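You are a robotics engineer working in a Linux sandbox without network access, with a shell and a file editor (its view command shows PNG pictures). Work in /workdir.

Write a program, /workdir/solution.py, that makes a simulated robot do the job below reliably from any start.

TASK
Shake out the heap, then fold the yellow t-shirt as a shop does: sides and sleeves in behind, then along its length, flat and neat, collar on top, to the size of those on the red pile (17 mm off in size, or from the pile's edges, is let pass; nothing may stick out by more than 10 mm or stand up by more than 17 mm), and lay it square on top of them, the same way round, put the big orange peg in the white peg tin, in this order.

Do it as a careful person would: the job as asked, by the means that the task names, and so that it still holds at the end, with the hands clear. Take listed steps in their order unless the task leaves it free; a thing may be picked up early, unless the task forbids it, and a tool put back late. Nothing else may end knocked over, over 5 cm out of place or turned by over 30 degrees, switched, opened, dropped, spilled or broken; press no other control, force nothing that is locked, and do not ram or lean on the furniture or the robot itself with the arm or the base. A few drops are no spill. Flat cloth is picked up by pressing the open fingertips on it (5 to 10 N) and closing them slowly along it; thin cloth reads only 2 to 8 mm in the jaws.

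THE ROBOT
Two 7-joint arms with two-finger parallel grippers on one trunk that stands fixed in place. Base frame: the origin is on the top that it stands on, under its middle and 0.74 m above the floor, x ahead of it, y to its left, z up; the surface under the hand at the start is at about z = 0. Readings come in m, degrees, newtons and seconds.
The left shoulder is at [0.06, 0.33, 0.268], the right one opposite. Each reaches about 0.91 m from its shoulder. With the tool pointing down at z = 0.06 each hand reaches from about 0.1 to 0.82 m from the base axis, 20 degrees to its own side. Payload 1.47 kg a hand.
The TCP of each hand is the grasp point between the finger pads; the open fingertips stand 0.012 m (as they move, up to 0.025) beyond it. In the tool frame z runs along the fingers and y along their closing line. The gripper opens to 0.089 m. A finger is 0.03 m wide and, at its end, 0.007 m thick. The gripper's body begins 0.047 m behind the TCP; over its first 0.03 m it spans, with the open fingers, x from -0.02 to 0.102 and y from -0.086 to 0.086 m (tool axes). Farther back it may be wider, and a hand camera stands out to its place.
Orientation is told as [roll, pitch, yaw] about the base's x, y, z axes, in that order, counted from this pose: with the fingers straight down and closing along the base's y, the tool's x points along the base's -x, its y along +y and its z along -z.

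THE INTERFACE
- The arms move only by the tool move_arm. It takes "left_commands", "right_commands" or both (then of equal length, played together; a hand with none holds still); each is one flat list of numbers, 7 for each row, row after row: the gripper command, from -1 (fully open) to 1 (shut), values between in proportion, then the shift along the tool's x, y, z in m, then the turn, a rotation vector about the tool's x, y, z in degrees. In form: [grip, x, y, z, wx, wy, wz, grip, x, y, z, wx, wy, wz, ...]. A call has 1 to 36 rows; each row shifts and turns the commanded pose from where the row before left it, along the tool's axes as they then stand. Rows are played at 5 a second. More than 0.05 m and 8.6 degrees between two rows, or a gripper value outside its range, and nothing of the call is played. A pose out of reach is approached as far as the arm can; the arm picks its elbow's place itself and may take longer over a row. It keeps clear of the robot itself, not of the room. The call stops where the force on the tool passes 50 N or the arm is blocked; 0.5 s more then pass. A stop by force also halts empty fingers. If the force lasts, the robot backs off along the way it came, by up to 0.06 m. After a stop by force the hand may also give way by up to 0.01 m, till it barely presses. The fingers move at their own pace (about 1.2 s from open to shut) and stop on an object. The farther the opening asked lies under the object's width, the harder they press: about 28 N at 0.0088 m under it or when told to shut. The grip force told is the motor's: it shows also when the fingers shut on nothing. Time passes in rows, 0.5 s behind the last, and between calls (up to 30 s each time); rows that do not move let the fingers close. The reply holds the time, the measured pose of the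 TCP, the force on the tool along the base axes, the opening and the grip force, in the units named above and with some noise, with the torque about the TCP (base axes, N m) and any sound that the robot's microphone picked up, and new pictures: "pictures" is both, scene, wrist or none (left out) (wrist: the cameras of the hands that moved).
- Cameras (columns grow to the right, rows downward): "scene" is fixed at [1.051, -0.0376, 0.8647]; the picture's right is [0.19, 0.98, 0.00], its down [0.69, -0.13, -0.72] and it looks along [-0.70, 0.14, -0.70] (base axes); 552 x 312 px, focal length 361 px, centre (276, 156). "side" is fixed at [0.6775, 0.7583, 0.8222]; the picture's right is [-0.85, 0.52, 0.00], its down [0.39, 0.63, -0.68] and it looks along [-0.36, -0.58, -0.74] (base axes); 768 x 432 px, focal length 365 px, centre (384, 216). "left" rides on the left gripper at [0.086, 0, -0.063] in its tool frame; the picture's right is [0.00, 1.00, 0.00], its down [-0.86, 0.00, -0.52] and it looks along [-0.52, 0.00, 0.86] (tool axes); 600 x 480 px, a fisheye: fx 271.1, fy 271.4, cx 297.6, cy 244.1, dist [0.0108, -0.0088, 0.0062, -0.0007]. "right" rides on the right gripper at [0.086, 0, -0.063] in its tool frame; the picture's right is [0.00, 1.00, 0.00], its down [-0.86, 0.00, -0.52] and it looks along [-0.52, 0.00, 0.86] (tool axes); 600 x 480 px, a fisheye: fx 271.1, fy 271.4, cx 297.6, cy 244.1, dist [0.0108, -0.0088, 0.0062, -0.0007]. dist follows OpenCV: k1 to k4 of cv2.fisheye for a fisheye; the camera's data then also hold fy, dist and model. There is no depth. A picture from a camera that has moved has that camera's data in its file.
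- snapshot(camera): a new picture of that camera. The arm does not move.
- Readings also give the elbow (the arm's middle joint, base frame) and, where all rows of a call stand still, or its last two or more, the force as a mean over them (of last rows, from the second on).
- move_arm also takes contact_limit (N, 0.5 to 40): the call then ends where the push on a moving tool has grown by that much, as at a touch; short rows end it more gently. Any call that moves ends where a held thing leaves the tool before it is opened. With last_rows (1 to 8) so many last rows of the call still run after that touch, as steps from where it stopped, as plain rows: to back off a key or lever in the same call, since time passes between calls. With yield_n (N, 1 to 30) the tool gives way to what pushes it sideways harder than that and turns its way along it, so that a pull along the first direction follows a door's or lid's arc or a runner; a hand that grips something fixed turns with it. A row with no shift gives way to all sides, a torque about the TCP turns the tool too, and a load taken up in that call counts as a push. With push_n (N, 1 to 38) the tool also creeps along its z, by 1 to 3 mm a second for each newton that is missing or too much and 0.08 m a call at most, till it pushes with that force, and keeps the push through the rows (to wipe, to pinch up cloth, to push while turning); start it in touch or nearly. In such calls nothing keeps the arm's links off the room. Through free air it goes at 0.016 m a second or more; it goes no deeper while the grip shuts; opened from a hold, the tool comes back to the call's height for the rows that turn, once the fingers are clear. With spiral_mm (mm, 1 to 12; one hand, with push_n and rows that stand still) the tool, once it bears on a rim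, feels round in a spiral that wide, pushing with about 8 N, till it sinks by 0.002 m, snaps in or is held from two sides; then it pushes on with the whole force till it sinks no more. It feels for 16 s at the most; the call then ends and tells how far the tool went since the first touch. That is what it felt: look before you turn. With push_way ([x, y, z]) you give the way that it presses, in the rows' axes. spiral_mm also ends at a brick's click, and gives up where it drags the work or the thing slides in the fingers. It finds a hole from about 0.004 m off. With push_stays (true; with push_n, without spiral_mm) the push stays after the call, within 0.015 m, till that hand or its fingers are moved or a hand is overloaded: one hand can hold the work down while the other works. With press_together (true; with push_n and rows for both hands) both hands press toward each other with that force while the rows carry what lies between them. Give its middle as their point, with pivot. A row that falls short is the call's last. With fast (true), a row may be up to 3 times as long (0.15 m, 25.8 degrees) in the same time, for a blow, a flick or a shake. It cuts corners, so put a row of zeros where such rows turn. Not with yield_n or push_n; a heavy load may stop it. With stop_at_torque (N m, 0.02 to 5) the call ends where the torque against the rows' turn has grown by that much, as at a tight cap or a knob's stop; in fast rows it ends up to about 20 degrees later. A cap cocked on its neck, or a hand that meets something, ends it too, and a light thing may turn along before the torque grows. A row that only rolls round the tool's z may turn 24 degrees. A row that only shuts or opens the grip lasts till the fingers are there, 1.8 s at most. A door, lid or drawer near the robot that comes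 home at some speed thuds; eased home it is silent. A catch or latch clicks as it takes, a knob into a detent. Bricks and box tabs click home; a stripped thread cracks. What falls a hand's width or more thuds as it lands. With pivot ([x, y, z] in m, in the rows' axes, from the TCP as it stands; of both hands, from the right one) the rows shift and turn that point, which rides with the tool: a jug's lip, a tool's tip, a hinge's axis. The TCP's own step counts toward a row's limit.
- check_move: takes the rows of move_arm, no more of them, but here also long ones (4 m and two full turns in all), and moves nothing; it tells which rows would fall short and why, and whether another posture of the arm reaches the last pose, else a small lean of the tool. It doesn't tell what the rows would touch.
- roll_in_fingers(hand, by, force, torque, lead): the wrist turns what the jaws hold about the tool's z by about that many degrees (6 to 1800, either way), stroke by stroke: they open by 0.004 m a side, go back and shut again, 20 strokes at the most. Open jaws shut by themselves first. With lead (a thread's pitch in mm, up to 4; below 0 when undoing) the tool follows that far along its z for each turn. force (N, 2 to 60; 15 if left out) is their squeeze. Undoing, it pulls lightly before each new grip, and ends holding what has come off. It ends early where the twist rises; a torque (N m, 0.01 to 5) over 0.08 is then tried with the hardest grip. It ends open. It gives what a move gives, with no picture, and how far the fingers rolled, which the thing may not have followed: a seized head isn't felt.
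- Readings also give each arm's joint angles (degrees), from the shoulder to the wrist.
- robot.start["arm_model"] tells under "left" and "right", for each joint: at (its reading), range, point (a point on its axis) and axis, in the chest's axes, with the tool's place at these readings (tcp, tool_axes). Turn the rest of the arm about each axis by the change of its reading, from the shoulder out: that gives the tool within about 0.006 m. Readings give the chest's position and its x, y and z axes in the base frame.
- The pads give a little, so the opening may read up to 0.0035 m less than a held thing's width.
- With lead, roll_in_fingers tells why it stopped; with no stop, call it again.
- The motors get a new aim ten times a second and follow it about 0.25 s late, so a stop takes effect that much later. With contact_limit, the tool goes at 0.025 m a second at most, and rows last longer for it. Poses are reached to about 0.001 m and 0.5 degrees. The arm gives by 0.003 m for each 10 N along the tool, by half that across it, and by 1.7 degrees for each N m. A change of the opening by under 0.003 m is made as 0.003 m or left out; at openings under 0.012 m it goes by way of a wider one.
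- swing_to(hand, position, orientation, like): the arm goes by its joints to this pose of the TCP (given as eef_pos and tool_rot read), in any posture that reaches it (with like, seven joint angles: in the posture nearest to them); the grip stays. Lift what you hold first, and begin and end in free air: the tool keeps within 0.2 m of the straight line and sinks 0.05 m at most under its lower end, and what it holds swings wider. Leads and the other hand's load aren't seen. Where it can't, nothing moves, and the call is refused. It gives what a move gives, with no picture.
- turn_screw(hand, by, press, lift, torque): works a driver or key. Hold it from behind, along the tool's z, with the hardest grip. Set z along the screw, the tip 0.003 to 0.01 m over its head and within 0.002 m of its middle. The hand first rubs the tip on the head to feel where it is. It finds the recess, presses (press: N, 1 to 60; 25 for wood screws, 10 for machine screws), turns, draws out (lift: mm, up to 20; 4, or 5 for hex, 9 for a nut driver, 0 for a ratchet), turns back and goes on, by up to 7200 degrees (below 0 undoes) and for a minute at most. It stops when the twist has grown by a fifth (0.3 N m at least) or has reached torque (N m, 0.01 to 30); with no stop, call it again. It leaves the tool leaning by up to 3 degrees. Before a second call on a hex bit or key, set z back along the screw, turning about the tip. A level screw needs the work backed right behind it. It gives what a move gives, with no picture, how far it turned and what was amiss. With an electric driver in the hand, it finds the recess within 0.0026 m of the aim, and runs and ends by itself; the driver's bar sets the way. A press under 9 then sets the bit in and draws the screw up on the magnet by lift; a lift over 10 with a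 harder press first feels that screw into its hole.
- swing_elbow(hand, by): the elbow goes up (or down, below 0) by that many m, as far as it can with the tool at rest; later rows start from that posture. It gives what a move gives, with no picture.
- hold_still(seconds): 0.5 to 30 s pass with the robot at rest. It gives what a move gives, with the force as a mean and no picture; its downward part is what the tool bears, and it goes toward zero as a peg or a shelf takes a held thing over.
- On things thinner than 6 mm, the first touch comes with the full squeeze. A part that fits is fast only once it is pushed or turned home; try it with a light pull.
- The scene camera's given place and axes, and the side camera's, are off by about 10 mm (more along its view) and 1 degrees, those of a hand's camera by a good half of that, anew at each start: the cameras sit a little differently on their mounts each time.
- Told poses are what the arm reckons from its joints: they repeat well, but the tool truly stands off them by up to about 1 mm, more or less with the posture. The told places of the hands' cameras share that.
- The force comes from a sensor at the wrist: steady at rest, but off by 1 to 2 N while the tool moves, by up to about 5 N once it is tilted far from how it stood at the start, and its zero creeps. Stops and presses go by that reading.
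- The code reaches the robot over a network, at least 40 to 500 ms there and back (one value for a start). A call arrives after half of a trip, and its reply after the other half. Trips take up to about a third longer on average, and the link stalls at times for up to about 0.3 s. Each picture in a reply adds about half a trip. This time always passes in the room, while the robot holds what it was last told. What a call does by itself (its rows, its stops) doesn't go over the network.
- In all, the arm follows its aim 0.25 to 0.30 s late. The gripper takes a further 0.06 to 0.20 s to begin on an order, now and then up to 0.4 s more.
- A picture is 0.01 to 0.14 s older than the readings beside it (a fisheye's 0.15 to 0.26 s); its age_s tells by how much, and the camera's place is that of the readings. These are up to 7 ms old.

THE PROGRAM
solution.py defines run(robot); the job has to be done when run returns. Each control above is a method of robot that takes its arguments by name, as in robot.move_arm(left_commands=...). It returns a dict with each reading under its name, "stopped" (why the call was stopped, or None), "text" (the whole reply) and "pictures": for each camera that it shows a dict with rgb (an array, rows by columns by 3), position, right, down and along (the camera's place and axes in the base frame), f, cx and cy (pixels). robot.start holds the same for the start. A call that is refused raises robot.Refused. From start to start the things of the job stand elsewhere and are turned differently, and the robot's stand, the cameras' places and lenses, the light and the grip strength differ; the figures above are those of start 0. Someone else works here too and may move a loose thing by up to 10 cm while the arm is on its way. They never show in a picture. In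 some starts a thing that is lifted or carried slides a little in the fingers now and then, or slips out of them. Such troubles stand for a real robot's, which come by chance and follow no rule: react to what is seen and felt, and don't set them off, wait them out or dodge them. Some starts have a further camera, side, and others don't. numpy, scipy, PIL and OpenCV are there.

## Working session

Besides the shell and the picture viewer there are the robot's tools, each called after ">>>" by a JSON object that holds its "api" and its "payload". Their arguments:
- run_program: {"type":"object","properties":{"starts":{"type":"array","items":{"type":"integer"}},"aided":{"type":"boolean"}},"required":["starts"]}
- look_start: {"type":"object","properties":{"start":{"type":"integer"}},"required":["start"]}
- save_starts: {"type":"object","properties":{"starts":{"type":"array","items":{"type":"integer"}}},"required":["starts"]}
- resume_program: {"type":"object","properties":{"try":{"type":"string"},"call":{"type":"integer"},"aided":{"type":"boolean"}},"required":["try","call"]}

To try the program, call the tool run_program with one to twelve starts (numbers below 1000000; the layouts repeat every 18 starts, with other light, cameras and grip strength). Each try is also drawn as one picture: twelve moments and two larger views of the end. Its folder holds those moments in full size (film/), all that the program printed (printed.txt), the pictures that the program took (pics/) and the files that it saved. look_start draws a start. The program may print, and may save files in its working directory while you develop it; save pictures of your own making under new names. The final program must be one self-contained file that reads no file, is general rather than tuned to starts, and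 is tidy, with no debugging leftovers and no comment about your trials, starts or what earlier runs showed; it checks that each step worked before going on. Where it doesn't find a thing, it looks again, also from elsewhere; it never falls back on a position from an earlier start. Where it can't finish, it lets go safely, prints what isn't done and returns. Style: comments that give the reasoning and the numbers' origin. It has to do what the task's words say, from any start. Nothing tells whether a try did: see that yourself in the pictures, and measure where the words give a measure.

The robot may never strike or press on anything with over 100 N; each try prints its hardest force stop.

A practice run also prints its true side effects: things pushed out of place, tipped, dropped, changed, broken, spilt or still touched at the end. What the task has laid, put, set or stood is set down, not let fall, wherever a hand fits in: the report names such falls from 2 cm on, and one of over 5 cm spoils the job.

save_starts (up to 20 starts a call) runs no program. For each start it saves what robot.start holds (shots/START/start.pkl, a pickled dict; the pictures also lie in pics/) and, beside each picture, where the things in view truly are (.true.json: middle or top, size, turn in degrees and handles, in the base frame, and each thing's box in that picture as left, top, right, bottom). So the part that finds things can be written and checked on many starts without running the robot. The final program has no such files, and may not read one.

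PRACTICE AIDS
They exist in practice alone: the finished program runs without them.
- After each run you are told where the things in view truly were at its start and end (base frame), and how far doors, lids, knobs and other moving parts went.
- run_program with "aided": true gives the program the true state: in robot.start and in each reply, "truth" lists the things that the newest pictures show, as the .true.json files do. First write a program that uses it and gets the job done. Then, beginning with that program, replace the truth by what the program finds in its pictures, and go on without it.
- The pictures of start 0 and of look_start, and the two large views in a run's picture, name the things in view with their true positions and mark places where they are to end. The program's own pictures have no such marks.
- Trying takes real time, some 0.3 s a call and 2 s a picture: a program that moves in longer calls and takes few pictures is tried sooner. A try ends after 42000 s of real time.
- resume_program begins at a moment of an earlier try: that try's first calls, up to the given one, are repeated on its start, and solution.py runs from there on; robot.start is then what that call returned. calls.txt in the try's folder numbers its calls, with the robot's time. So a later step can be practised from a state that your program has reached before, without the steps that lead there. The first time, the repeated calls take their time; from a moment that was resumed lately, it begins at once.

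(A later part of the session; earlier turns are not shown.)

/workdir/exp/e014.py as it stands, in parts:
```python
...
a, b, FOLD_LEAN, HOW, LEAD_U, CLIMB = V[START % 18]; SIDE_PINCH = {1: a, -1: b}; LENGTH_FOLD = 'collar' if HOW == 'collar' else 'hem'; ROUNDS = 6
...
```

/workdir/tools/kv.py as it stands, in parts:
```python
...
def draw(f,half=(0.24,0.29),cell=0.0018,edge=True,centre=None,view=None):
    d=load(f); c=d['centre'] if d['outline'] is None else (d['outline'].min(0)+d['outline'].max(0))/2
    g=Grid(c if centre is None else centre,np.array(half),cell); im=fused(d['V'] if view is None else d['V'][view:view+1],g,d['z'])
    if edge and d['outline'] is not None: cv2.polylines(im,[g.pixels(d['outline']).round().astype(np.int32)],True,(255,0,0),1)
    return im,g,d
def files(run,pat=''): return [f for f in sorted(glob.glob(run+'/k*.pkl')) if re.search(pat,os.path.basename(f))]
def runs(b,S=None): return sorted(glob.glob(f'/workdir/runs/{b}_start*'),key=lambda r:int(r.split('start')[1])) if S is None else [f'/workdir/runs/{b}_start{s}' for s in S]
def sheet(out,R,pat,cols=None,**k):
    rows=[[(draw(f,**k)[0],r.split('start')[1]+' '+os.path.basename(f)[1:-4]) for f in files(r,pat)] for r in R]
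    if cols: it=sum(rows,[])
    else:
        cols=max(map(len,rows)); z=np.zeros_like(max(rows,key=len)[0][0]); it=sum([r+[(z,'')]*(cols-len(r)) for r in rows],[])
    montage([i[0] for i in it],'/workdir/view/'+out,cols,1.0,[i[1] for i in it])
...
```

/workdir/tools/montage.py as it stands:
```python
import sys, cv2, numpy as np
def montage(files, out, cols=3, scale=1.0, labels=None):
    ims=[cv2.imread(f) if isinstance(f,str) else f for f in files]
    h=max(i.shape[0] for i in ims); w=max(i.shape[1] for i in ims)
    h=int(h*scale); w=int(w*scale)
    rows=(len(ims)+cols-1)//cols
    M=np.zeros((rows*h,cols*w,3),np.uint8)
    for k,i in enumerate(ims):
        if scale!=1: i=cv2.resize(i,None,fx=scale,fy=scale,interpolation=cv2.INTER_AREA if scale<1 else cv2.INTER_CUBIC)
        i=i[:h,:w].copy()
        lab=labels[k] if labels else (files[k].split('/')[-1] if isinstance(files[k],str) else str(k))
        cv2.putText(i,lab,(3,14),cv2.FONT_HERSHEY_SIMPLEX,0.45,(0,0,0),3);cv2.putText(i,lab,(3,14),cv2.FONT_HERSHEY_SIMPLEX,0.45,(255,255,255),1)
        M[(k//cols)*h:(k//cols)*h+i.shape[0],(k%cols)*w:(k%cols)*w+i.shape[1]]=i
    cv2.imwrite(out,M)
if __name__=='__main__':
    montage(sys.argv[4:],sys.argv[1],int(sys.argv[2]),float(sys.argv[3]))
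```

```bash
cd /workdir; for s in 0 3 4 5 7 15 1 8 9 2 16 14; do echo "== $s"; ls runs/014_start$s 2>/dev/null | head -30 | tr '\n' ' '; echo; tail -n 4 runs/014_start$s/log.txt | cut -c1-220; done; free -g
```

```text
== 0
calls.txt film film.png k01_find_pile.pkl k02_spread.pkl k03_take_other_end.pkl k04_spread.pkl k05_spread.pkl k06_spread.pkl k07_fold.pkl k08_fold.pkl log.txt pics printed.txt solution.py stock.pkl 
    ~~~~~~~~~~~~~~~~~~~~~~~~~~~~~~~~~~~~~~~~~~~~~~~~~~~~~~~~~~~~~~^^
  File "solution.py", line 225, in play
    raise Setback(reply["stopped"] or "a hand fell short of its place")
<run_path>.Setback: stopped in row 13 (left hand): the force on the tool passed its limit at 50 N (the readings are from after the stop); the commanded pose is now the measured one
== 3
calls.txt film film.png k01_find_pile.pkl k02_spread.pkl k03_take_other_end.pkl k04_spread.pkl k05_spread.pkl k06_spread.pkl k07_fold.pkl k08_fold.pkl k09_fold.pkl k10_turn_over.pkl k11_find_pile.pkl k12_stack.pkl log.txt pics printed.txt solution.py stock.pkl 
      l [0.364 0.484 0.221] yaw 90 lean [-0. 30.] F [-0.2, 0.5, -0.1] o 0.0884 q [-10, -32, 2, 149, -32, 63, 97]
      Y corners [[0.462, 0.497, 0.042], [0.439, 0.65, 0.014], [0.238, 0.666, 0.05], [0.226, 0.546, 0.057]] own [[0.39, 0.614, 0.047], [0.352, 0.624, 0.046], [0.361, 0.55, 0.059], [0.371, 0.561, 0.042]] neck [0.438, 0.543
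   KEEP 12 ['stack'] (array([0.333, 0.59 ]), np.float64(0.0314))
   PACKET [0.347 0.593] collar az -6.3  0.146 x 0.243 out 0.019
== 4
k01_find_pile.pkl k02_spread.pkl log.txt pics printed.txt solution.py stock.pkl 
      Y corners [[0.613, 0.338, 0.008], [0.681, 0.397, 0.002], [0.55, 0.578, 0.003], [0.51, 0.538, 0.004]] own [[0.517, 0.479, 0.001], [0.59, 0.469, 0.001], [0.619, 0.356, 0.001], [0.561, 0.552, 0.001]] neck [0.671, 0.42
   KEEP 2 ['spread'] (array([0.596, 0.46 ]), np.float64(0.0294))
#15 move_ shake/take t=45.8 (+5.1) real 328 
      l [0.622 0.37  0.006] yaw 161 lean [0. 0.] F [0.1, 0.2, 0.3] o 0.0029 q [9, 34, -15, 106, 12, 42, 148]
== 5
calls.txt film film.png k01_find_pile.pkl k02_spread.pkl k03_take_other_end.pkl k04_spread.pkl k05_spread.pkl k06_spread.pkl k07_take_other_end.pkl k08_spread.pkl k09_spread.pkl log.txt pics printed.txt solution.py stock.pkl 
            ~~~~~~~~^^
  File "solution.py", line 884, in spread
    raise Setback("the shirt would not lie flat")
<run_path>.Setback: the shirt would not lie flat
== 7
calls.txt film film.png k01_find_pile.pkl k02_spread.pkl k03_take_other_end.pkl k04_spread.pkl k05_spread.pkl k06_spread.pkl k07_spread.pkl k08_fold.pkl k09_fold.pkl k10_fold.pkl k11_find_pile.pkl k12_stack.pkl log.txt pics printed.txt solution.py stock.pkl 
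      l [0.321 0.432 0.22 ] yaw 90 lean [ 0. 30.] F [0.2, 0.1, 0.1] o 0.0888 q [173, 43, -171, 155, -25, 70, 99]
      > left hand out of reach, approached as far as the arm can: row 1
   KEEP 12 ['stack'] (array([0.299, 0.567]), np.float64(0.0354))
   PACKET [0.302 0.578] collar az 35.7  0.156 x 0.233 out 0.040
== 15
k01_find_pile.pkl k02_spread.pkl log.txt pics printed.txt solution.py stock.pkl 
      Y corners [[0.664, 0.32, 0.008], [0.715, 0.394, 0.002], [0.545, 0.538, 0.003], [0.515, 0.489, 0.004]] own [[0.537, 0.434, 0.001], [0.609, 0.442, 0.001], [0.665, 0.339, 0.001], [0.561, 0.515, 0.001]] neck [0.7, 0.41
   KEEP 2 ['spread'] (array([0.62 , 0.433]), np.float64(0.0301))
#14 move_ shake/take t=46.0 (+4.7) real 262 
      l [0.667 0.349 0.006] yaw 159 lean [ 0. -0.] F [-0.2, 0.0, 0.4] o 0.0032 q [16, 43, -21, 93, 20, 48, 145]
== 1
calls.txt film film.png k01_find_pile.pkl k02_spread.pkl k03_take_other_end.pkl k04_spread.pkl k05_spread.pkl k06_spread.pkl log.txt pics printed.txt solution.py stock.pkl 
           ~~~~~~~~~~~~~~~^^
  File "solution.py", line 270, in check_hold
    raise Setback(f"the {hand} hand holds nothing")
<run_path>.Setback: the left hand holds nothing
== 8
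k01_find_pile.pkl k02_spread.pkl log.txt pics printed.txt solution.py stock.pkl 
      Y corners [[0.625, 0.304, 0.008], [0.679, 0.376, 0.002], [0.514, 0.526, 0.003], [0.483, 0.479, 0.004]] own [[0.502, 0.422, 0.001], [0.575, 0.428, 0.001], [0.627, 0.324, 0.001], [0.529, 0.503, 0.001]] neck [0.664, 0
   KEEP 2 ['spread'] (array([0.584, 0.419]), np.float64(0.0312))
#14 move_ shake/take t=49.2 (+4.9) real 301 
      l [0.628 0.333 0.006] yaw 157 lean [-0.  0.] F [0.5, 0.2, 0.3] o 0.0027 q [20, 36, -22, 104, 19, 44, 145]
== 9
k01_find_pile.pkl k02_spread.pkl log.txt pics printed.txt solution.py stock.pkl 
#14 move_ shake/take t=46.2 (+5.0) real 21 
      l [0.634 0.308 0.173] yaw -82 lean [-0. 10.] F [-0.4, -0.1, 0.1] o 0.0476 q [4, 22, 2, 93, -11, 66, -71]
#15 move_ shake/take t=51.0 (+4.8) real 253 
      l [0.654 0.322 0.006] yaw -164 lean [-0.  0.] F [-0.1, -0.1, 0.1] o 0.0023 q [-12, 39, 15, 96, -13, 46, -155]
== 2
k01_find_pile.pkl k02_spread.pkl log.txt pics printed.txt solution.py stock.pkl 
      > right hand out of reach, approached as far as the arm can: row 1
   KEEP 2 ['spread'] (array([0.528, 0.468]), np.float64(0.0309))
#16 move_ shake/take t=49.2 (+5.4) real 335 
      l [0.558 0.377 0.007] yaw 162 lean [-0. -0.] F [0.0, 0.1, 0.1] o 0.004 q [12, 25, -18, 121, 13, 36, 148]
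== 16
calls.txt film film.png k01_find_pile.pkl k02_spread.pkl k03_take_other_end.pkl k04_spread.pkl k05_spread.pkl k06_fold.pkl k07_fold.pkl k08_fold.pkl k09_find_pile.pkl k10_hang_over.pkl log.txt pics printed.txt solution.py stock.pkl 
      l [0.346 0.209 0.221] yaw 90 lean [-0. 30.] F [-1.1, -0.3, -1.6] o 0.0889 q [42, -16, 0, 132, -22, 85, 137]
      Y corners [[0.248, 0.208, 0.056], [0.433, 0.241, 0.044], [0.416, 0.384, 0.045], [0.211, 0.376, 0.066]] own [[0.34, 0.375, 0.075], [0.393, 0.247, 0.043], [0.333, 0.282, 0.062], [0.332, 0.345, 0.072]] neck [0.423, 0.
   KEEP 10 ['hang_over'] (array([0.321, 0.299]), np.float64(0.0387))
   PACKET [0.331 0.296] collar az 0.6  0.186 x 0.235 out 0.013
== 14
k01_find_pile.pkl k02_spread.pkl log.txt pics printed.txt solution.py stock.pkl 
      > right hand out of reach, approached as far as the arm can: row 1
   KEEP 2 ['spread'] (array([0.531, 0.559]), np.float64(0.0306))
#16 move_ shake/take t=47.1 (+5.6) real 378 
      l [0.577 0.475 0.006] yaw 172 lean [-0. -0.] F [0.0, 0.1, 0.9] o 0.0033 q [-1, 30, -15, 112, 12, 39, 148]
               total        used        free      shared  buff/cache   available
Mem:               3           0           3           0           0           3
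Swap:              0           0           0
```

```bash
cd /workdir && for s in 0 3 5 7 1 16; do echo "== $s"; grep -E '^#' runs/014_start$s/log.txt | awk '{ if ($7>150 || $8>150) print }' | cut -c1-110; done; cat runs/014_start4/printed.txt; grep -E '^#1[456]' runs/013_start*/log.txt | cut -c1-110
```

```text
== 0
#14 move_ shake/take t=50.9 (+5.4) real 262 
#15 move_ spread/shake t=54.6 (+3.7) real 474 
#16 move_ spread/shake t=58.1 (+3.5) real 402 
#17 move_ spread/shake t=60.7 (+2.6) real 166 
#27 move_ lay_by_ends/pull_taut t=98.3 (+2.4) real 53 stopped in row 7 (left hand): the force on the tool chan
#32 move_ lay_by_hem/pull_taut t=116.6 (+1.8) real 32 stopped in row 3 (right hand): the force on the tool cha
#41 move_ fold_length/take t=158.3 (+3.6) real 37 stopped in row 13 (left hand): the force on the tool passed 
== 3
#16 move_ shake/take t=50.1 (+5.6) real 338 
#17 move_ spread/shake t=53.9 (+3.8) real 489 
#18 move_ spread/shake t=57.1 (+3.2) real 333 
#29 move_ lay_by_ends/pull_taut t=95.3 (+2.1) real 63 stopped in row 7 (right hand): the force on the tool cha
#34 move_ lay_by_hem/pull_taut t=112.2 (+1.6) real 28 stopped in row 4 (right hand): the force on the tool cha
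#48 move_ rest/turn_over t=174.3 (+4.1) real 151 
#49 move_ rest/turn_over t=178.8 (+4.5) real 154 
== 5
#15 move_ shake/take t=53.3 (+4.9) real 305 
#16 move_ spread/shake t=56.9 (+3.6) real 475 
#17 move_ spread/shake t=60.1 (+3.2) real 409 
#18 move_ spread/shake t=62.6 (+2.5) real 194 
#28 move_ lay_by_ends/pull_taut t=98.6 (+2.3) real 60 stopped in row 8 (right hand): the force on the tool cha
#33 move_ lay_by_hem/pull_taut t=118.0 (+1.4) real 37 stopped in row 3 (left hand): the force on the tool chan
#34 move_ spread/lay_by_hem t=124.3 (+6.3) real 222 
#44 move_ lay_by_ends/pull_taut t=156.5 (+2.3) real 80 stopped in row 8 (left hand): the force on the tool cha
#50 move_ lay_by_hem/pull_taut t=178.3 (+1.7) real 36 stopped in row 5 (left hand): the force on the tool chan
== 7
#16 move_ shake/take t=56.4 (+5.5) real 259 
#17 move_ spread/shake t=60.3 (+3.9) real 535 
#18 move_ spread/shake t=64.1 (+3.8) real 381 
#29 move_ lay_by_ends/pull_taut t=108.1 (+2.4) real 47 stopped in row 7 (left hand): the force on the tool cha
#34 move_ lay_by_hem/pull_taut t=129.7 (+2.0) real 70 stopped in row 5 (right hand): the force on the tool cha
#35 move_ spread/lay_by_hem t=136.3 (+6.6) real 184 
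#39 move_ lay_by_hem/pull_taut t=150.8 (+1.7) real 42 stopped in row 3 (left hand): the force on the tool chan
== 1
#16 move_ shake/take t=57.0 (+5.4) real 284 
#17 move_ spread/shake t=60.8 (+3.8) real 501 
#18 move_ spread/shake t=64.5 (+3.7) real 424 
#19 move_ spread/shake t=67.2 (+2.7) real 183 
#29 move_ lay_by_ends/pull_taut t=108.3 (+2.7) real 52 stopped in row 8 (right hand): the force on the tool ch
#34 move_ lay_by_hem/pull_taut t=126.8 (+1.9) real 39 stopped in row 4 (left hand): the force on the tool chan
#35 move_ spread/lay_by_hem t=133.0 (+6.2) real 165 
== 16
#15 move_ shake/take t=48.7 (+5.8) real 305 
#16 move_ spread/shake t=52.4 (+3.7) real 441 
#17 move_ spread/shake t=55.6 (+3.2) real 363 
#18 move_ spread/shake t=61.0 (+5.4) real 381 
#27 move_ lay_by_hem/pull_taut t=91.3 (+1.7) real 49 stopped in row 4 (left hand): the force on the tool chang
#37 move_ fold/fold_length t=139.6 (+5.2) real 170 
#47 move_ rest/hang_over t=173.6 (+5.0) real 171 
runs/013_start0/log.txt:#14 swing views_of/raise_elbow t=47.4 (+1.3) real 3 
runs/013_start0/log.txt:#15 move_ shake/take t=52.6 (+5.2) real 100 
runs/013_start0/log.txt:#16 move_ spread/shake t=56.4 (+3.8) real 158 
runs/013_start1/log.txt:#14 swing views_of/raise_elbow t=49.7 (+1.5) real 3 
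runs/013_start1/log.txt:#15 move_ shake/take t=55.1 (+5.4) real 83 
runs/013_start1/log.txt:#16 move_ spread/shake t=59.8 (+4.7) real 208 
runs/013_start14/log.txt:#14 move_ shake/take t=44.7 (+5.7) real 113 
runs/013_start14/log.txt:#15 move_ spread/shake t=48.5 (+3.8) real 167 
runs/013_start14/log.txt:#16 move_ spread/shake t=50.8 (+2.3) real 58 
runs/013_start15/log.txt:#14 move_ shake/take t=46.4 (+4.7) real 78 
runs/013_start15/log.txt:#15 move_ spread/shake t=52.0 (+5.6) real 251 
runs/013_start15/log.txt:#16 move_ spread/shake t=54.4 (+2.4) real 80 
runs/013_start16/log.txt:#14 move_ shake/take t=45.7 (+5.3) real 89 
runs/013_start16/log.txt:#15 move_ spread/shake t=51.3 (+5.6) real 234 
runs/013_start16/log.txt:#16 move_ spread/shake t=54.6 (+3.3) real 87 
runs/013_start2/log.txt:#14 move_ spread/shake t=49.7 (+3.6) real 163 
runs/013_start2/log.txt:#15 move_ spread/shake t=51.9 (+2.2) real 75 
runs/013_start2/log.txt:#16 move_ spread/shake t=57.1 (+5.2) real 186 
runs/013_start3/log.txt:#14 move_ shake/take t=48.3 (+5.7) real 116 
runs/013_start3/log.txt:#15 move_ spread/shake t=51.8 (+3.5) real 152 
runs/013_start3/log.txt:#16 move_ spread/shake t=55.0 (+3.2) real 93 
runs/013_start4/log.txt:#14 swing views_of/raise_elbow t=40.4 (+1.1) real 3 
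runs/013_start4/log.txt:#15 move_ shake/take t=45.4 (+5.0) real 76 
runs/013_start4/log.txt:#16 move_ spread/shake t=49.3 (+3.9) real 174 
runs/013_start5/log.txt:#14 move_ shake/take t=48.7 (+5.3) real 14 
runs/013_start5/log.txt:#15 move_ shake/take t=54.1 (+5.4) real 130 
runs/013_start5/log.txt:#16 move_ spread/shake t=57.7 (+3.6) real 137 
runs/013_start7/log.txt:#14 move_ shake/take t=54.7 (+5.4) real 109 
runs/013_start7/log.txt:#15 move_ spread/shake t=59.1 (+4.4) real 168 
runs/013_start7/log.txt:#16 move_ spread/shake t=61.8 (+2.7) real 85 
runs/013_start8/log.txt:#14 move_ shake/take t=50.1 (+5.5) real 125 
runs/013_start8/log.txt:#15 move_ spread/shake t=55.9 (+5.8) real 219 
runs/013_start8/log.txt:#16 move_ spread/shake t=59.1 (+3.2) real 106 
runs/013_start9/log.txt:#14 move_ shake/take t=46.5 (+4.9) real 13 
runs/013_start9/log.txt:#15 move_ shake/take t=51.3 (+4.8) real 76 
runs/013_start9/log.txt:#16 move_ spread/shake t=55.5 (+4.2) real 184 
```

```bash
cd /workdir
python3 -c "
import sys; sys.path.insert(0,'tools')
from kv import *
sheet('a.png',runs('014',[0,3,7,16]),'fold|turn|stack|hang',half=(0.24,0.2),cell=0.0013,edge=False)
"; for s in 0 3 7 16 1; do echo "== $s"; sed -n '/^FLAT/,$p' runs/014_start$s/log.txt | grep -E '^#|^      [lr] |Y corners|PACKET' | sed -E 's/corners.*neck/neck/; s/ q \[.*//' | cut -c1-130 | grep -v 'look\|views_of' > view/log$s.txt; done; cat view/log16.txt
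```

```text
== 0
== 3
== 7
== 16
== 1
#30 move_ fold_side/take t=107.1 (+6.3) real 47 
      l [0.25  0.098 0.007] yaw -0 lean [-0.  0.] F [0.4, -0.2, 0.5] o 0.0023
      r [0.458 0.163 0.007] yaw -0 lean [-0.  0.] F [0.0, 0.0, -0.1] o 0.0023
      Y neck [0.574, -0.04, 0.002] top 0.029 open 0.82
#31 move_ fold/fold_side t=111.6 (+4.5) real 77 
      l [ 0.248 -0.032  0.089] yaw -0 lean [ 0. -1.] F [0.0, 0.1, -0.5] o 0.0296
      r [ 0.456 -0.086  0.088] yaw -0 lean [0. 0.] F [0.0, 0.0, -0.5] o 0.0296
      Y neck [0.574, -0.04, 0.002] top 0.042 open 0.65
      l [0.392 0.068 0.26 ] yaw 90 lean [-0.  0.] F [0.0, -0.1, 0.1] o 0.0885
      r [ 0.391 -0.151  0.26 ] yaw -90 lean [0. 0.] F [0.0, 0.0, -0.4] o 0.0889
      Y neck [0.574, -0.04, 0.002] top 0.042 open 0.65
#33 move_ fold_side/take t=121.2 (+6.0) real 52 
      l [ 0.488 -0.213  0.006] yaw -0 lean [1. 6.] F [-0.2, -0.5, 1.0] o 0.0031
      r [ 0.216 -0.187  0.006] yaw -0 lean [-4.  3.] F [0.5, 0.4, 2.2] o 0.0035
      Y neck [0.573, -0.041, 0.002] top 0.042 open 0.64
#34 move_ fold/fold_side t=125.3 (+4.1) real 95 
      l [ 0.489 -0.028  0.089] yaw -0 lean [0. 0.] F [0.3, 0.2, 0.5] o 0.0304
      r [ 0.214 -0.036  0.089] yaw -0 lean [0. 0.] F [0.0, -0.1, 0.2] o 0.0304
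      Y neck [0.574, -0.04, 0.002] top 0.042 open 0.45
      l [0.39  0.03  0.259] yaw 90 lean [ 0. -0.] F [0.3, -0.3, 0.2] o 0.0889
      r [ 0.389 -0.189  0.26 ] yaw -90 lean [-0. -0.] F [-0.2, -0.2, -0.1] o 0.0889
      Y neck [0.574, -0.04, 0.002] top 0.042 open 0.45
#36 move_ fold_length/take t=134.4 (+4.6) real 110 
      l [0.22  0.023 0.009] yaw 90 lean [12. -0.] F [-0.2, -0.7, 5.3] o 0.0035
      r [ 0.218 -0.094  0.008] yaw -91 lean [12.  0.] F [-0.9, 1.4, 6.6] o 0.0035
      Y neck [0.574, -0.04, 0.002] top 0.039 open 0.44
#37 move_ fold/fold_length t=139.6 (+5.2) real 170 
      l [0.521 0.026 0.096] yaw 90 lean [-0.  1.] F [0.0, 0.2, 0.1] o 0.03
      r [ 0.52  -0.097  0.096] yaw -90 lean [-0. -0.] F [-0.2, 0.3, 0.0] o 0.0296
      Y neck [0.562, -0.04, 0.002] top 0.045 open 0.26
      l [0.475 0.073 0.259] yaw 90 lean [0. 0.] F [0.0, -0.1, 0.2] o 0.0889
      r [ 0.476 -0.147  0.26 ] yaw -90 lean [ 0. -0.] F [-0.3, -0.2, 0.0] o 0.0889
      Y neck [0.562, -0.04, 0.002] top 0.045 open 0.26
   PACKET [ 0.459 -0.034] collar az 2.8  0.185 x 0.225 out 0.005
      r [ 0.359 -0.369  0.26 ] yaw -90 lean [-0.  0.] F [-0.1, 0.1, 0.0] o 0.0889
      Y neck [0.562, -0.04, 0.002] top 0.045 open 0.26
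      l [0.314 0.279 0.259] yaw 90 lean [ 0. 22.] F [-0.8, -0.2, -1.0] o 0.0889
      Y neck [0.562, -0.04, 0.002] top 0.045 open 0.26
      l [0.344 0.209 0.22 ] yaw 90 lean [-0. 30.] F [-1.3, -0.1, -1.7] o 0.0889
      Y neck [0.562, -0.04, 0.002] top 0.045 open 0.26
      l [0.344 0.209 0.221] yaw 90 lean [-0. 30.] F [-1.4, -0.4, -1.4] o 0.0889
   PACKET [0.316 0.299] collar az 1.8  0.177 x 0.216 out 0.001
#43 move_ hang_over/take t=155.1 (+5.0) real 15 
      l [0.346 0.017 0.188] yaw -47 lean [-0.  7.] F [-0.3, 0.0, -0.2] o 0.0889
      Y neck [0.562, -0.04, 0.002] top 0.045 open 0.26
#44 move_ hang_over/take t=159.2 (+4.1) real 58 
      l [ 0.371 -0.038  0.008] yaw -88 lean [13.  1.] F [0.8, -0.4, 3.9] o 0.0051
      Y neck [0.562, -0.04, 0.002] top 0.049 open 0.25
#45 move_ rest/hang_over t=162.8 (+3.6) real 100 
      l [ 0.53  -0.03   0.277] yaw -87 lean [-0.  0.] F [-0.3, -0.2, -0.6] o 0.0047
      Y neck [0.537, -0.049, 0.068] top 0.299 open 0.12
#46 move_ rest/hang_over t=168.6 (+5.8) real 145 
      l [0.458 0.303 0.282] yaw 92 lean [-0.  0.] F [-0.3, 0.1, -0.3] o 0.0039
      Y neck [0.482, 0.314, 0.071] top 0.303 open 0.12
#47 move_ rest/hang_over t=173.6 (+5.0) real 171 
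      l [0.224 0.294 0.123] yaw 92 lean [ 0. -0.] F [0.0, 0.1, 0.0] o 0.0351
      Y neck [0.423, 0.304, 0.043] top 0.091 open 0.25
      l [0.317 0.279 0.26 ] yaw 90 lean [-0. 22.] F [-1.3, 0.1, -1.2] o 0.0889
      Y neck [0.423, 0.304, 0.043] top 0.091 open 0.25
      l [0.346 0.209 0.221] yaw 90 lean [-0. 30.] F [-1.1, -0.3, -1.6] o 0.0889
      Y neck [0.423, 0.304, 0.043] top 0.091 open 0.25
   PACKET [0.331 0.296] collar az 0.6  0.186 x 0.235 out 0.013
```

View /workdir/view/a.png

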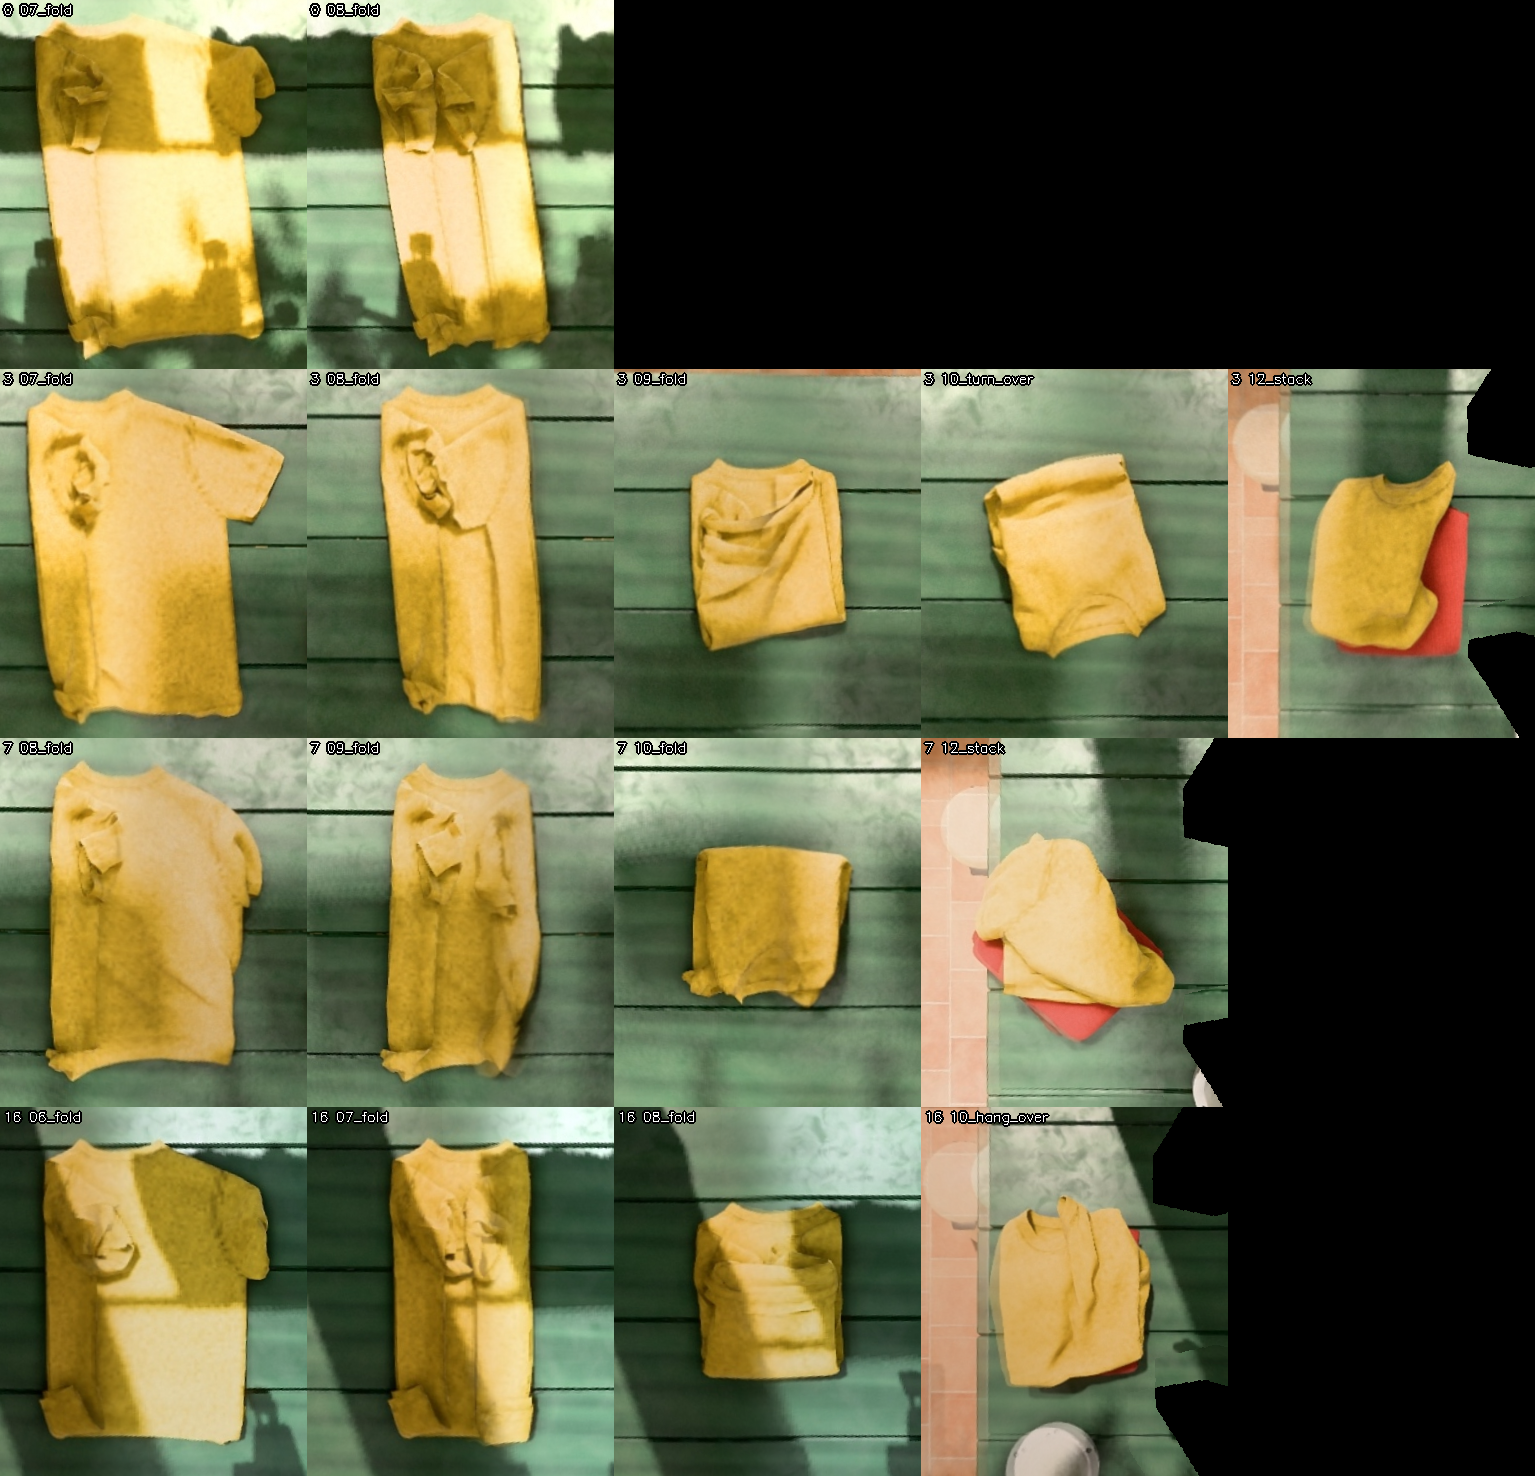

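```bash
cd /workdir && python3 -c "
import sys; sys.path.insert(0,'tools')
from kv import *
F=[files(r,'spread')[-1] for r in runs('014',[0,3,7,16,1,5])]
montage([draw(f,half=(0.24,0.27),cell=0.001,edge=False)[0] for f in F],'view/a.png',3,1.0,[f.split('start')[1] for f in F])
"; ls runs/014_start16/pics | tr '\n' ' '
```

```text
000_left.json 000_left.png 000_right.json 000_right.png 000_scene.json 000_scene.png 000_side.json 000_side.png 004_left.json 004_left.png 004_right.json 004_right.png 005_left.json 005_left.png 005_right.json 005_right.png 006_left.json 006_left.png 006_right.json 006_right.png 008_left.json 008_left.png 008_right.json 008_right.png 009_left.json 009_left.png 009_right.json 009_right.png 013_left.json 013_left.png 014_left.json 014_left.png 017_left.json 017_left.png 018_left.json 018_left.png 028_right.json 028_right.png 035_left.json 035_left.png 035_right.json 035_right.png 043_left.json 043_left.png 043_right.json 043_right.png 044_left.json 044_left.png 044_right.json 044_right.png 044_scene.json 044_scene.png 045_left.json 045_left.png 045_right.json 045_right.png 045_scene.json 045_scene.png 046_left.json 046_left.png 046_right.json 046_right.png 047_left.json 047_left.png 047_right.json 047_right.png 047_scene.json 047_scene.png 048_left.json 048_left.png 048_right.json 048_right.png 048_scene.json 048_scene.png 049_left.json 049_left.png 049_right.json 049_right.png 050_left.json 050_left.png 050_right.json 050_right.png 050_scene.json 050_scene.png 051_left.json 051_left.png 051_right.json 051_right.png 051_scene.json 051_scene.png 052_left.json 052_left.png 052_right.json 052_right.png 053_right.json 053_right.png 053_scene.json 053_scene.png 054_left.json 054_left.png 055_left.json 055_left.png 057_left.json 057_left.png 057_scene.json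 057_scene.png 058_left.json 058_left.png 058_scene.json 058_scene.png 059_left.json 059_left.png 059_scene.json 059_scene.png 060_left.json 060_left.png 060_scene.json 060_scene.png 061_left.json 061_left.png 061_scene.json 061_scene.png 062_left.json 062_left.png 063_left.json 063_left.png 
```

View /workdir/view/a.png

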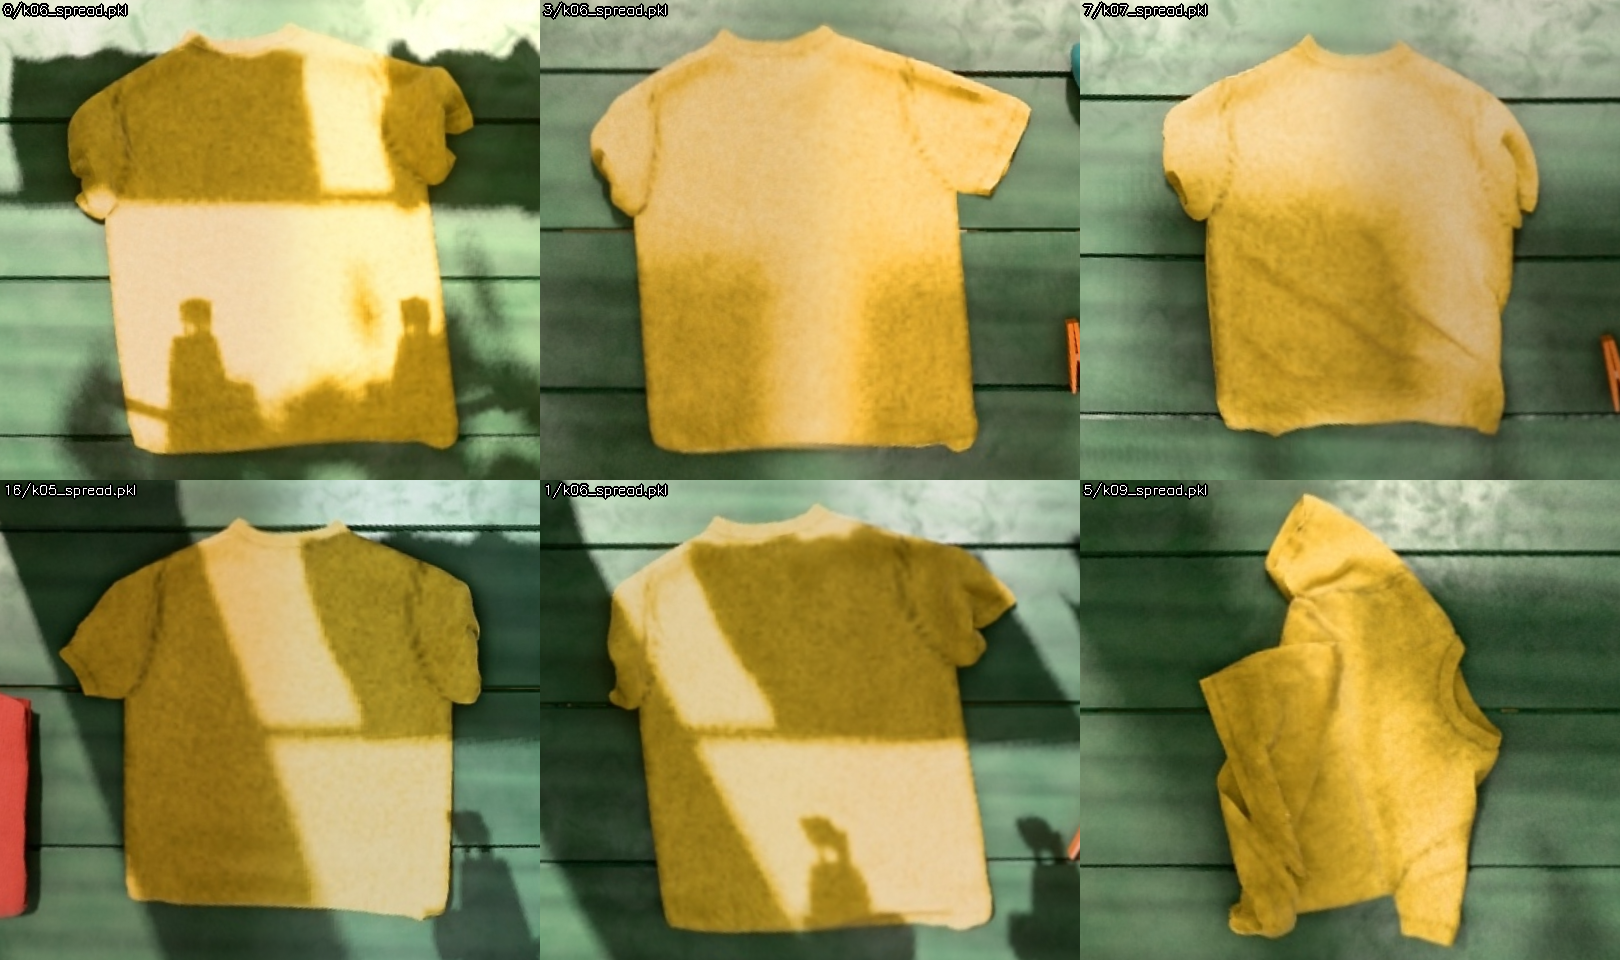

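```bash
cd /workdir && cat tools/montage.py; sed -n '/PACKET/,$p' runs/014_start3/log.txt | sed -n '/fold_side/,$p' | grep -E '^#|^      [lr] |Y corners|PACKET' | sed -E 's/corners.*neck/neck/; s/ q \[.*//' | cut -c1-110 | awk '/^#/{skip=($0~/views_of|search|alone/)} !skip||/PACKET/'; ls runs/014_start3/pics | grep png | tr '\n' ' '; ls runs/014_start3/film
```

```text
import sys, cv2, numpy as np
def montage(files, out, cols=3, scale=1.0, labels=None):
    ims=[cv2.imread(f) if isinstance(f,str) else f for f in files]
    h=max(i.shape[0] for i in ims); w=max(i.shape[1] for i in ims)
    h=int(h*scale); w=int(w*scale)
    rows=(len(ims)+cols-1)//cols
    M=np.zeros((rows*h,cols*w,3),np.uint8)
    for k,i in enumerate(ims):
        if scale!=1: i=cv2.resize(i,None,fx=scale,fy=scale,interpolation=cv2.INTER_AREA if scale<1 else cv2.INTER_CUBIC)
        i=i[:h,:w].copy()
        lab=labels[k] if labels else (files[k].split('/')[-1] if isinstance(files[k],str) else str(k))
        cv2.putText(i,lab,(3,14),cv2.FONT_HERSHEY_SIMPLEX,0.45,(0,0,0),3);cv2.putText(i,lab,(3,14),cv2.FONT_HERSHEY_SIMPLEX,0.45,(255,255,255),1)
        M[(k//cols)*h:(k//cols)*h+i.shape[0],(k%cols)*w:(k%cols)*w+i.shape[1]]=i
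    cv2.imwrite(out,M)
if __name__=='__main__':
    montage(sys.argv[4:],sys.argv[1],int(sys.argv[2]),float(sys.argv[3]))
#37 move_ fold_side/take t=128.6 (+6.3) real 72 
      l [0.215 0.192 0.006] yaw 5 lean [-4. -2.] F [0.6, -0.3, 2.2] o 0.0024
      r [0.518 0.252 0.006] yaw 5 lean [7. 2.] F [-0.3, 1.2, 1.3] o 0.0032
      Y neck [0.61, 0.09, 0.002] top 0.027 open 0.9
#38 move_ fold/fold_side t=132.4 (+3.8) real 116 
      l [0.226 0.058 0.088] yaw 5 lean [-3. 30.] F [-0.2, 0.1, 0.0] o 0.0304
      r [0.534 0.075 0.089] yaw 5 lean [-3. 30.] F [-0.2, 0.1, 0.0] o 0.03
      Y neck [0.609, 0.084, 0.002] top 0.044 open 0.73
#40 move_ fold_side/take t=142.2 (+6.2) real 62 
      l [ 0.535 -0.144  0.006] yaw 5 lean [-1.  7.] F [-0.1, -0.1, 0.1] o 0.0024
      r [ 0.246 -0.091  0.005] yaw 6 lean [-1.  7.] F [0.5, 0.4, 0.3] o 0.0024
      Y neck [0.609, 0.084, 0.002] top 0.044 open 0.72
#41 move_ fold/fold_side t=146.8 (+4.6) real 123 
      l [0.508 0.13  0.089] yaw 5 lean [  3. -30.] F [-0.5, -0.5, 0.4] o 0.0296
      r [0.235 0.041 0.089] yaw 5 lean [  3. -30.] F [0.0, 0.8, 0.0] o 0.0304
      Y neck [0.606, 0.092, 0.002] top 0.04 open 0.52
#43 move_ fold_length/take t=156.2 (+5.7) real 96 
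      l [0.214 0.116 0.008] yaw 95 lean [12.  1.] F [0.6, -0.9, 2.8] o 0.0016
      r [ 0.203 -0.009  0.008] yaw -85 lean [11.  1.] F [0.1, 0.5, 0.1] o 0.0024
      Y neck [0.606, 0.092, 0.002] top 0.04 open 0.52
#44 move_ fold/fold_length t=162.4 (+6.2) real 116 
      l [0.586 0.153 0.096] yaw 96 lean [-30.  -3.] F [-0.8, 0.1, -0.3] o 0.0304
      r [0.621 0.032 0.097] yaw -84 lean [-12.   8.] F [0.1, 0.6, 0.1] o 0.0296
      Y neck [0.609, 0.09, 0.002] top 0.056 open 0.29
   PACKET [0.504 0.08 ] collar az 2.9  0.194 x 0.225 out 0.011
#47 move_ turn_over/take t=170.2 (+3.4) real 57 
      l [0.413 0.139 0.01 ] yaw 93 lean [16.  1.] F [1.0, -1.1, 2.8] o 0.0072
      r [0.42  0.013 0.009] yaw -87 lean [16.  1.] F [0.1, 1.4, 3.9] o 0.0068
      Y neck [0.608, 0.091, 0.002] top 0.055 open 0.27
#48 move_ rest/turn_over t=174.3 (+4.1) real 151 
      l [0.318 0.095 0.248] yaw 105 lean [-0.  0.] F [-0.2, -0.2, -0.1] o 0.0072
      r [ 0.352 -0.027  0.249] yaw -75 lean [ 0. -1.] F [0.2, 1.0, -0.4] o 0.0064
      Y neck [0.333, 0.04, 0.038] top 0.275 open 0.09
#49 move_ rest/turn_over t=178.8 (+4.5) real 154 
      l [0.553 0.156 0.084] yaw 105 lean [-0. -0.] F [-0.3, 0.2, 0.3] o 0.0352
      r [0.586 0.037 0.084] yaw -75 lean [-0.  0.] F [0.3, 0.1, -0.2] o 0.0344
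      Y neck [0.371, 0.053, 0.002] top 0.042 open 0.31
   PACKET [0.481 0.074] collar az -162.2  0.192 x 0.242 out 0.005
   PACKET [0.334 0.574] collar az 0.1  0.175 x 0.214 out 0.002
#55 move_ stack/take t=193.0 (+3.9) real 8 
      l [0.55  0.185 0.189] yaw -40 lean [-0.  6.] F [0.4, 0.0, -0.2] o 0.0884
      Y neck [0.371, 0.053, 0.002] top 0.042 open 0.31
#56 move_ stack/take t=196.8 (+3.8) real 42 
      l [0.572 0.102 0.008] yaw -72 lean [-13.  -4.] F [-0.3, 0.3, 0.1] o 0.0044
      Y neck [0.371, 0.053, 0.002] top 0.047 open 0.3
#57 move_ rest/stack t=202.4 (+5.6) real 127 
      l [0.613 0.718 0.081] yaw -17 lean [ 0. -0.] F [0.1, 0.1, -0.6] o 0.0044
      Y neck [0.555, 0.534, 0.002] top 0.11 open 0.28
#58 move_ rest/stack t=205.9 (+3.5) real 82 
      l [0.416 0.573 0.08 ] yaw 90 lean [-0. -0.] F [-0.1, 0.5, 0.2] o 0.004
      Y neck [0.587, 0.564, 0.002] top 0.106 open 0.22
#59 move_ rest/stack t=210.1 (+4.2) real 96 
      l [0.235 0.574 0.124] yaw 90 lean [0. 1.] F [-0.1, 0.4, -0.3] o 0.0352
      Y neck [0.438, 0.543, 0.022] top 0.085 open 0.23
   PACKET [0.347 0.593] collar az -6.3  0.146 x 0.243 out 0.019
000_left.png 000_right.png 000_scene.png 000_side.png 005_left.png 005_right.png 006_left.png 006_right.png 007_left.png 007_right.png 009_left.png 009_right.png 010_left.png 010_right.png 014_left.png 015_left.png 019_left.png 020_left.png 031_right.png 038_left.png 038_right.png 045_left.png 045_right.png 053_left.png 053_right.png 054_left.png 054_right.png 054_scene.png 055_left.png 055_right.png 055_scene.png 056_left.png 056_right.png 057_left.png 057_right.png 057_scene.png 058_left.png 058_right.png 058_scene.png 059_left.png 059_right.png 060_left.png 060_right.png 060_scene.png 061_left.png 061_right.png 061_scene.png 062_left.png 062_right.png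 064_left.png 064_right.png 064_scene.png 065_left.png 065_right.png 065_scene.png 066_left.png 066_right.png 066_scene.png 067_left.png 067_right.png 068_right.png 068_scene.png 069_left.png 070_left.png 072_left.png 072_scene.png 073_left.png 073_scene.png 074_left.png 074_scene.png 075_left.png 075_scene.png 076_left.png 076_scene.png 077_left.png 078_left.png 00_0s.png
01_21s.png
02_39s.png
03_57s.png
04_80s.png
05_103s.png
06_129s.png
07_147s.png
08_170s.png
09_183s.png
10_202s.png
11_214s.png
```

```bash
cd /workdir && P=runs/014_start3/pics; Q=runs/014_start16/pics; python3 tools/montage.py view/a.png 3 0.9 $P/065_left.png $P/065_right.png $P/073_left.png $P/074_left.png $P/075_left.png $P/076_left.png $Q/058_left.png $Q/059_left.png $Q/061_left.png; python3 tools/montage.py view/b.png 3 1.0 $P/065_scene.png $P/074_scene.png $P/075_scene.png $Q/059_scene.png $Q/060_scene.png $Q/061_scene.png
```

```text
(no output)
```

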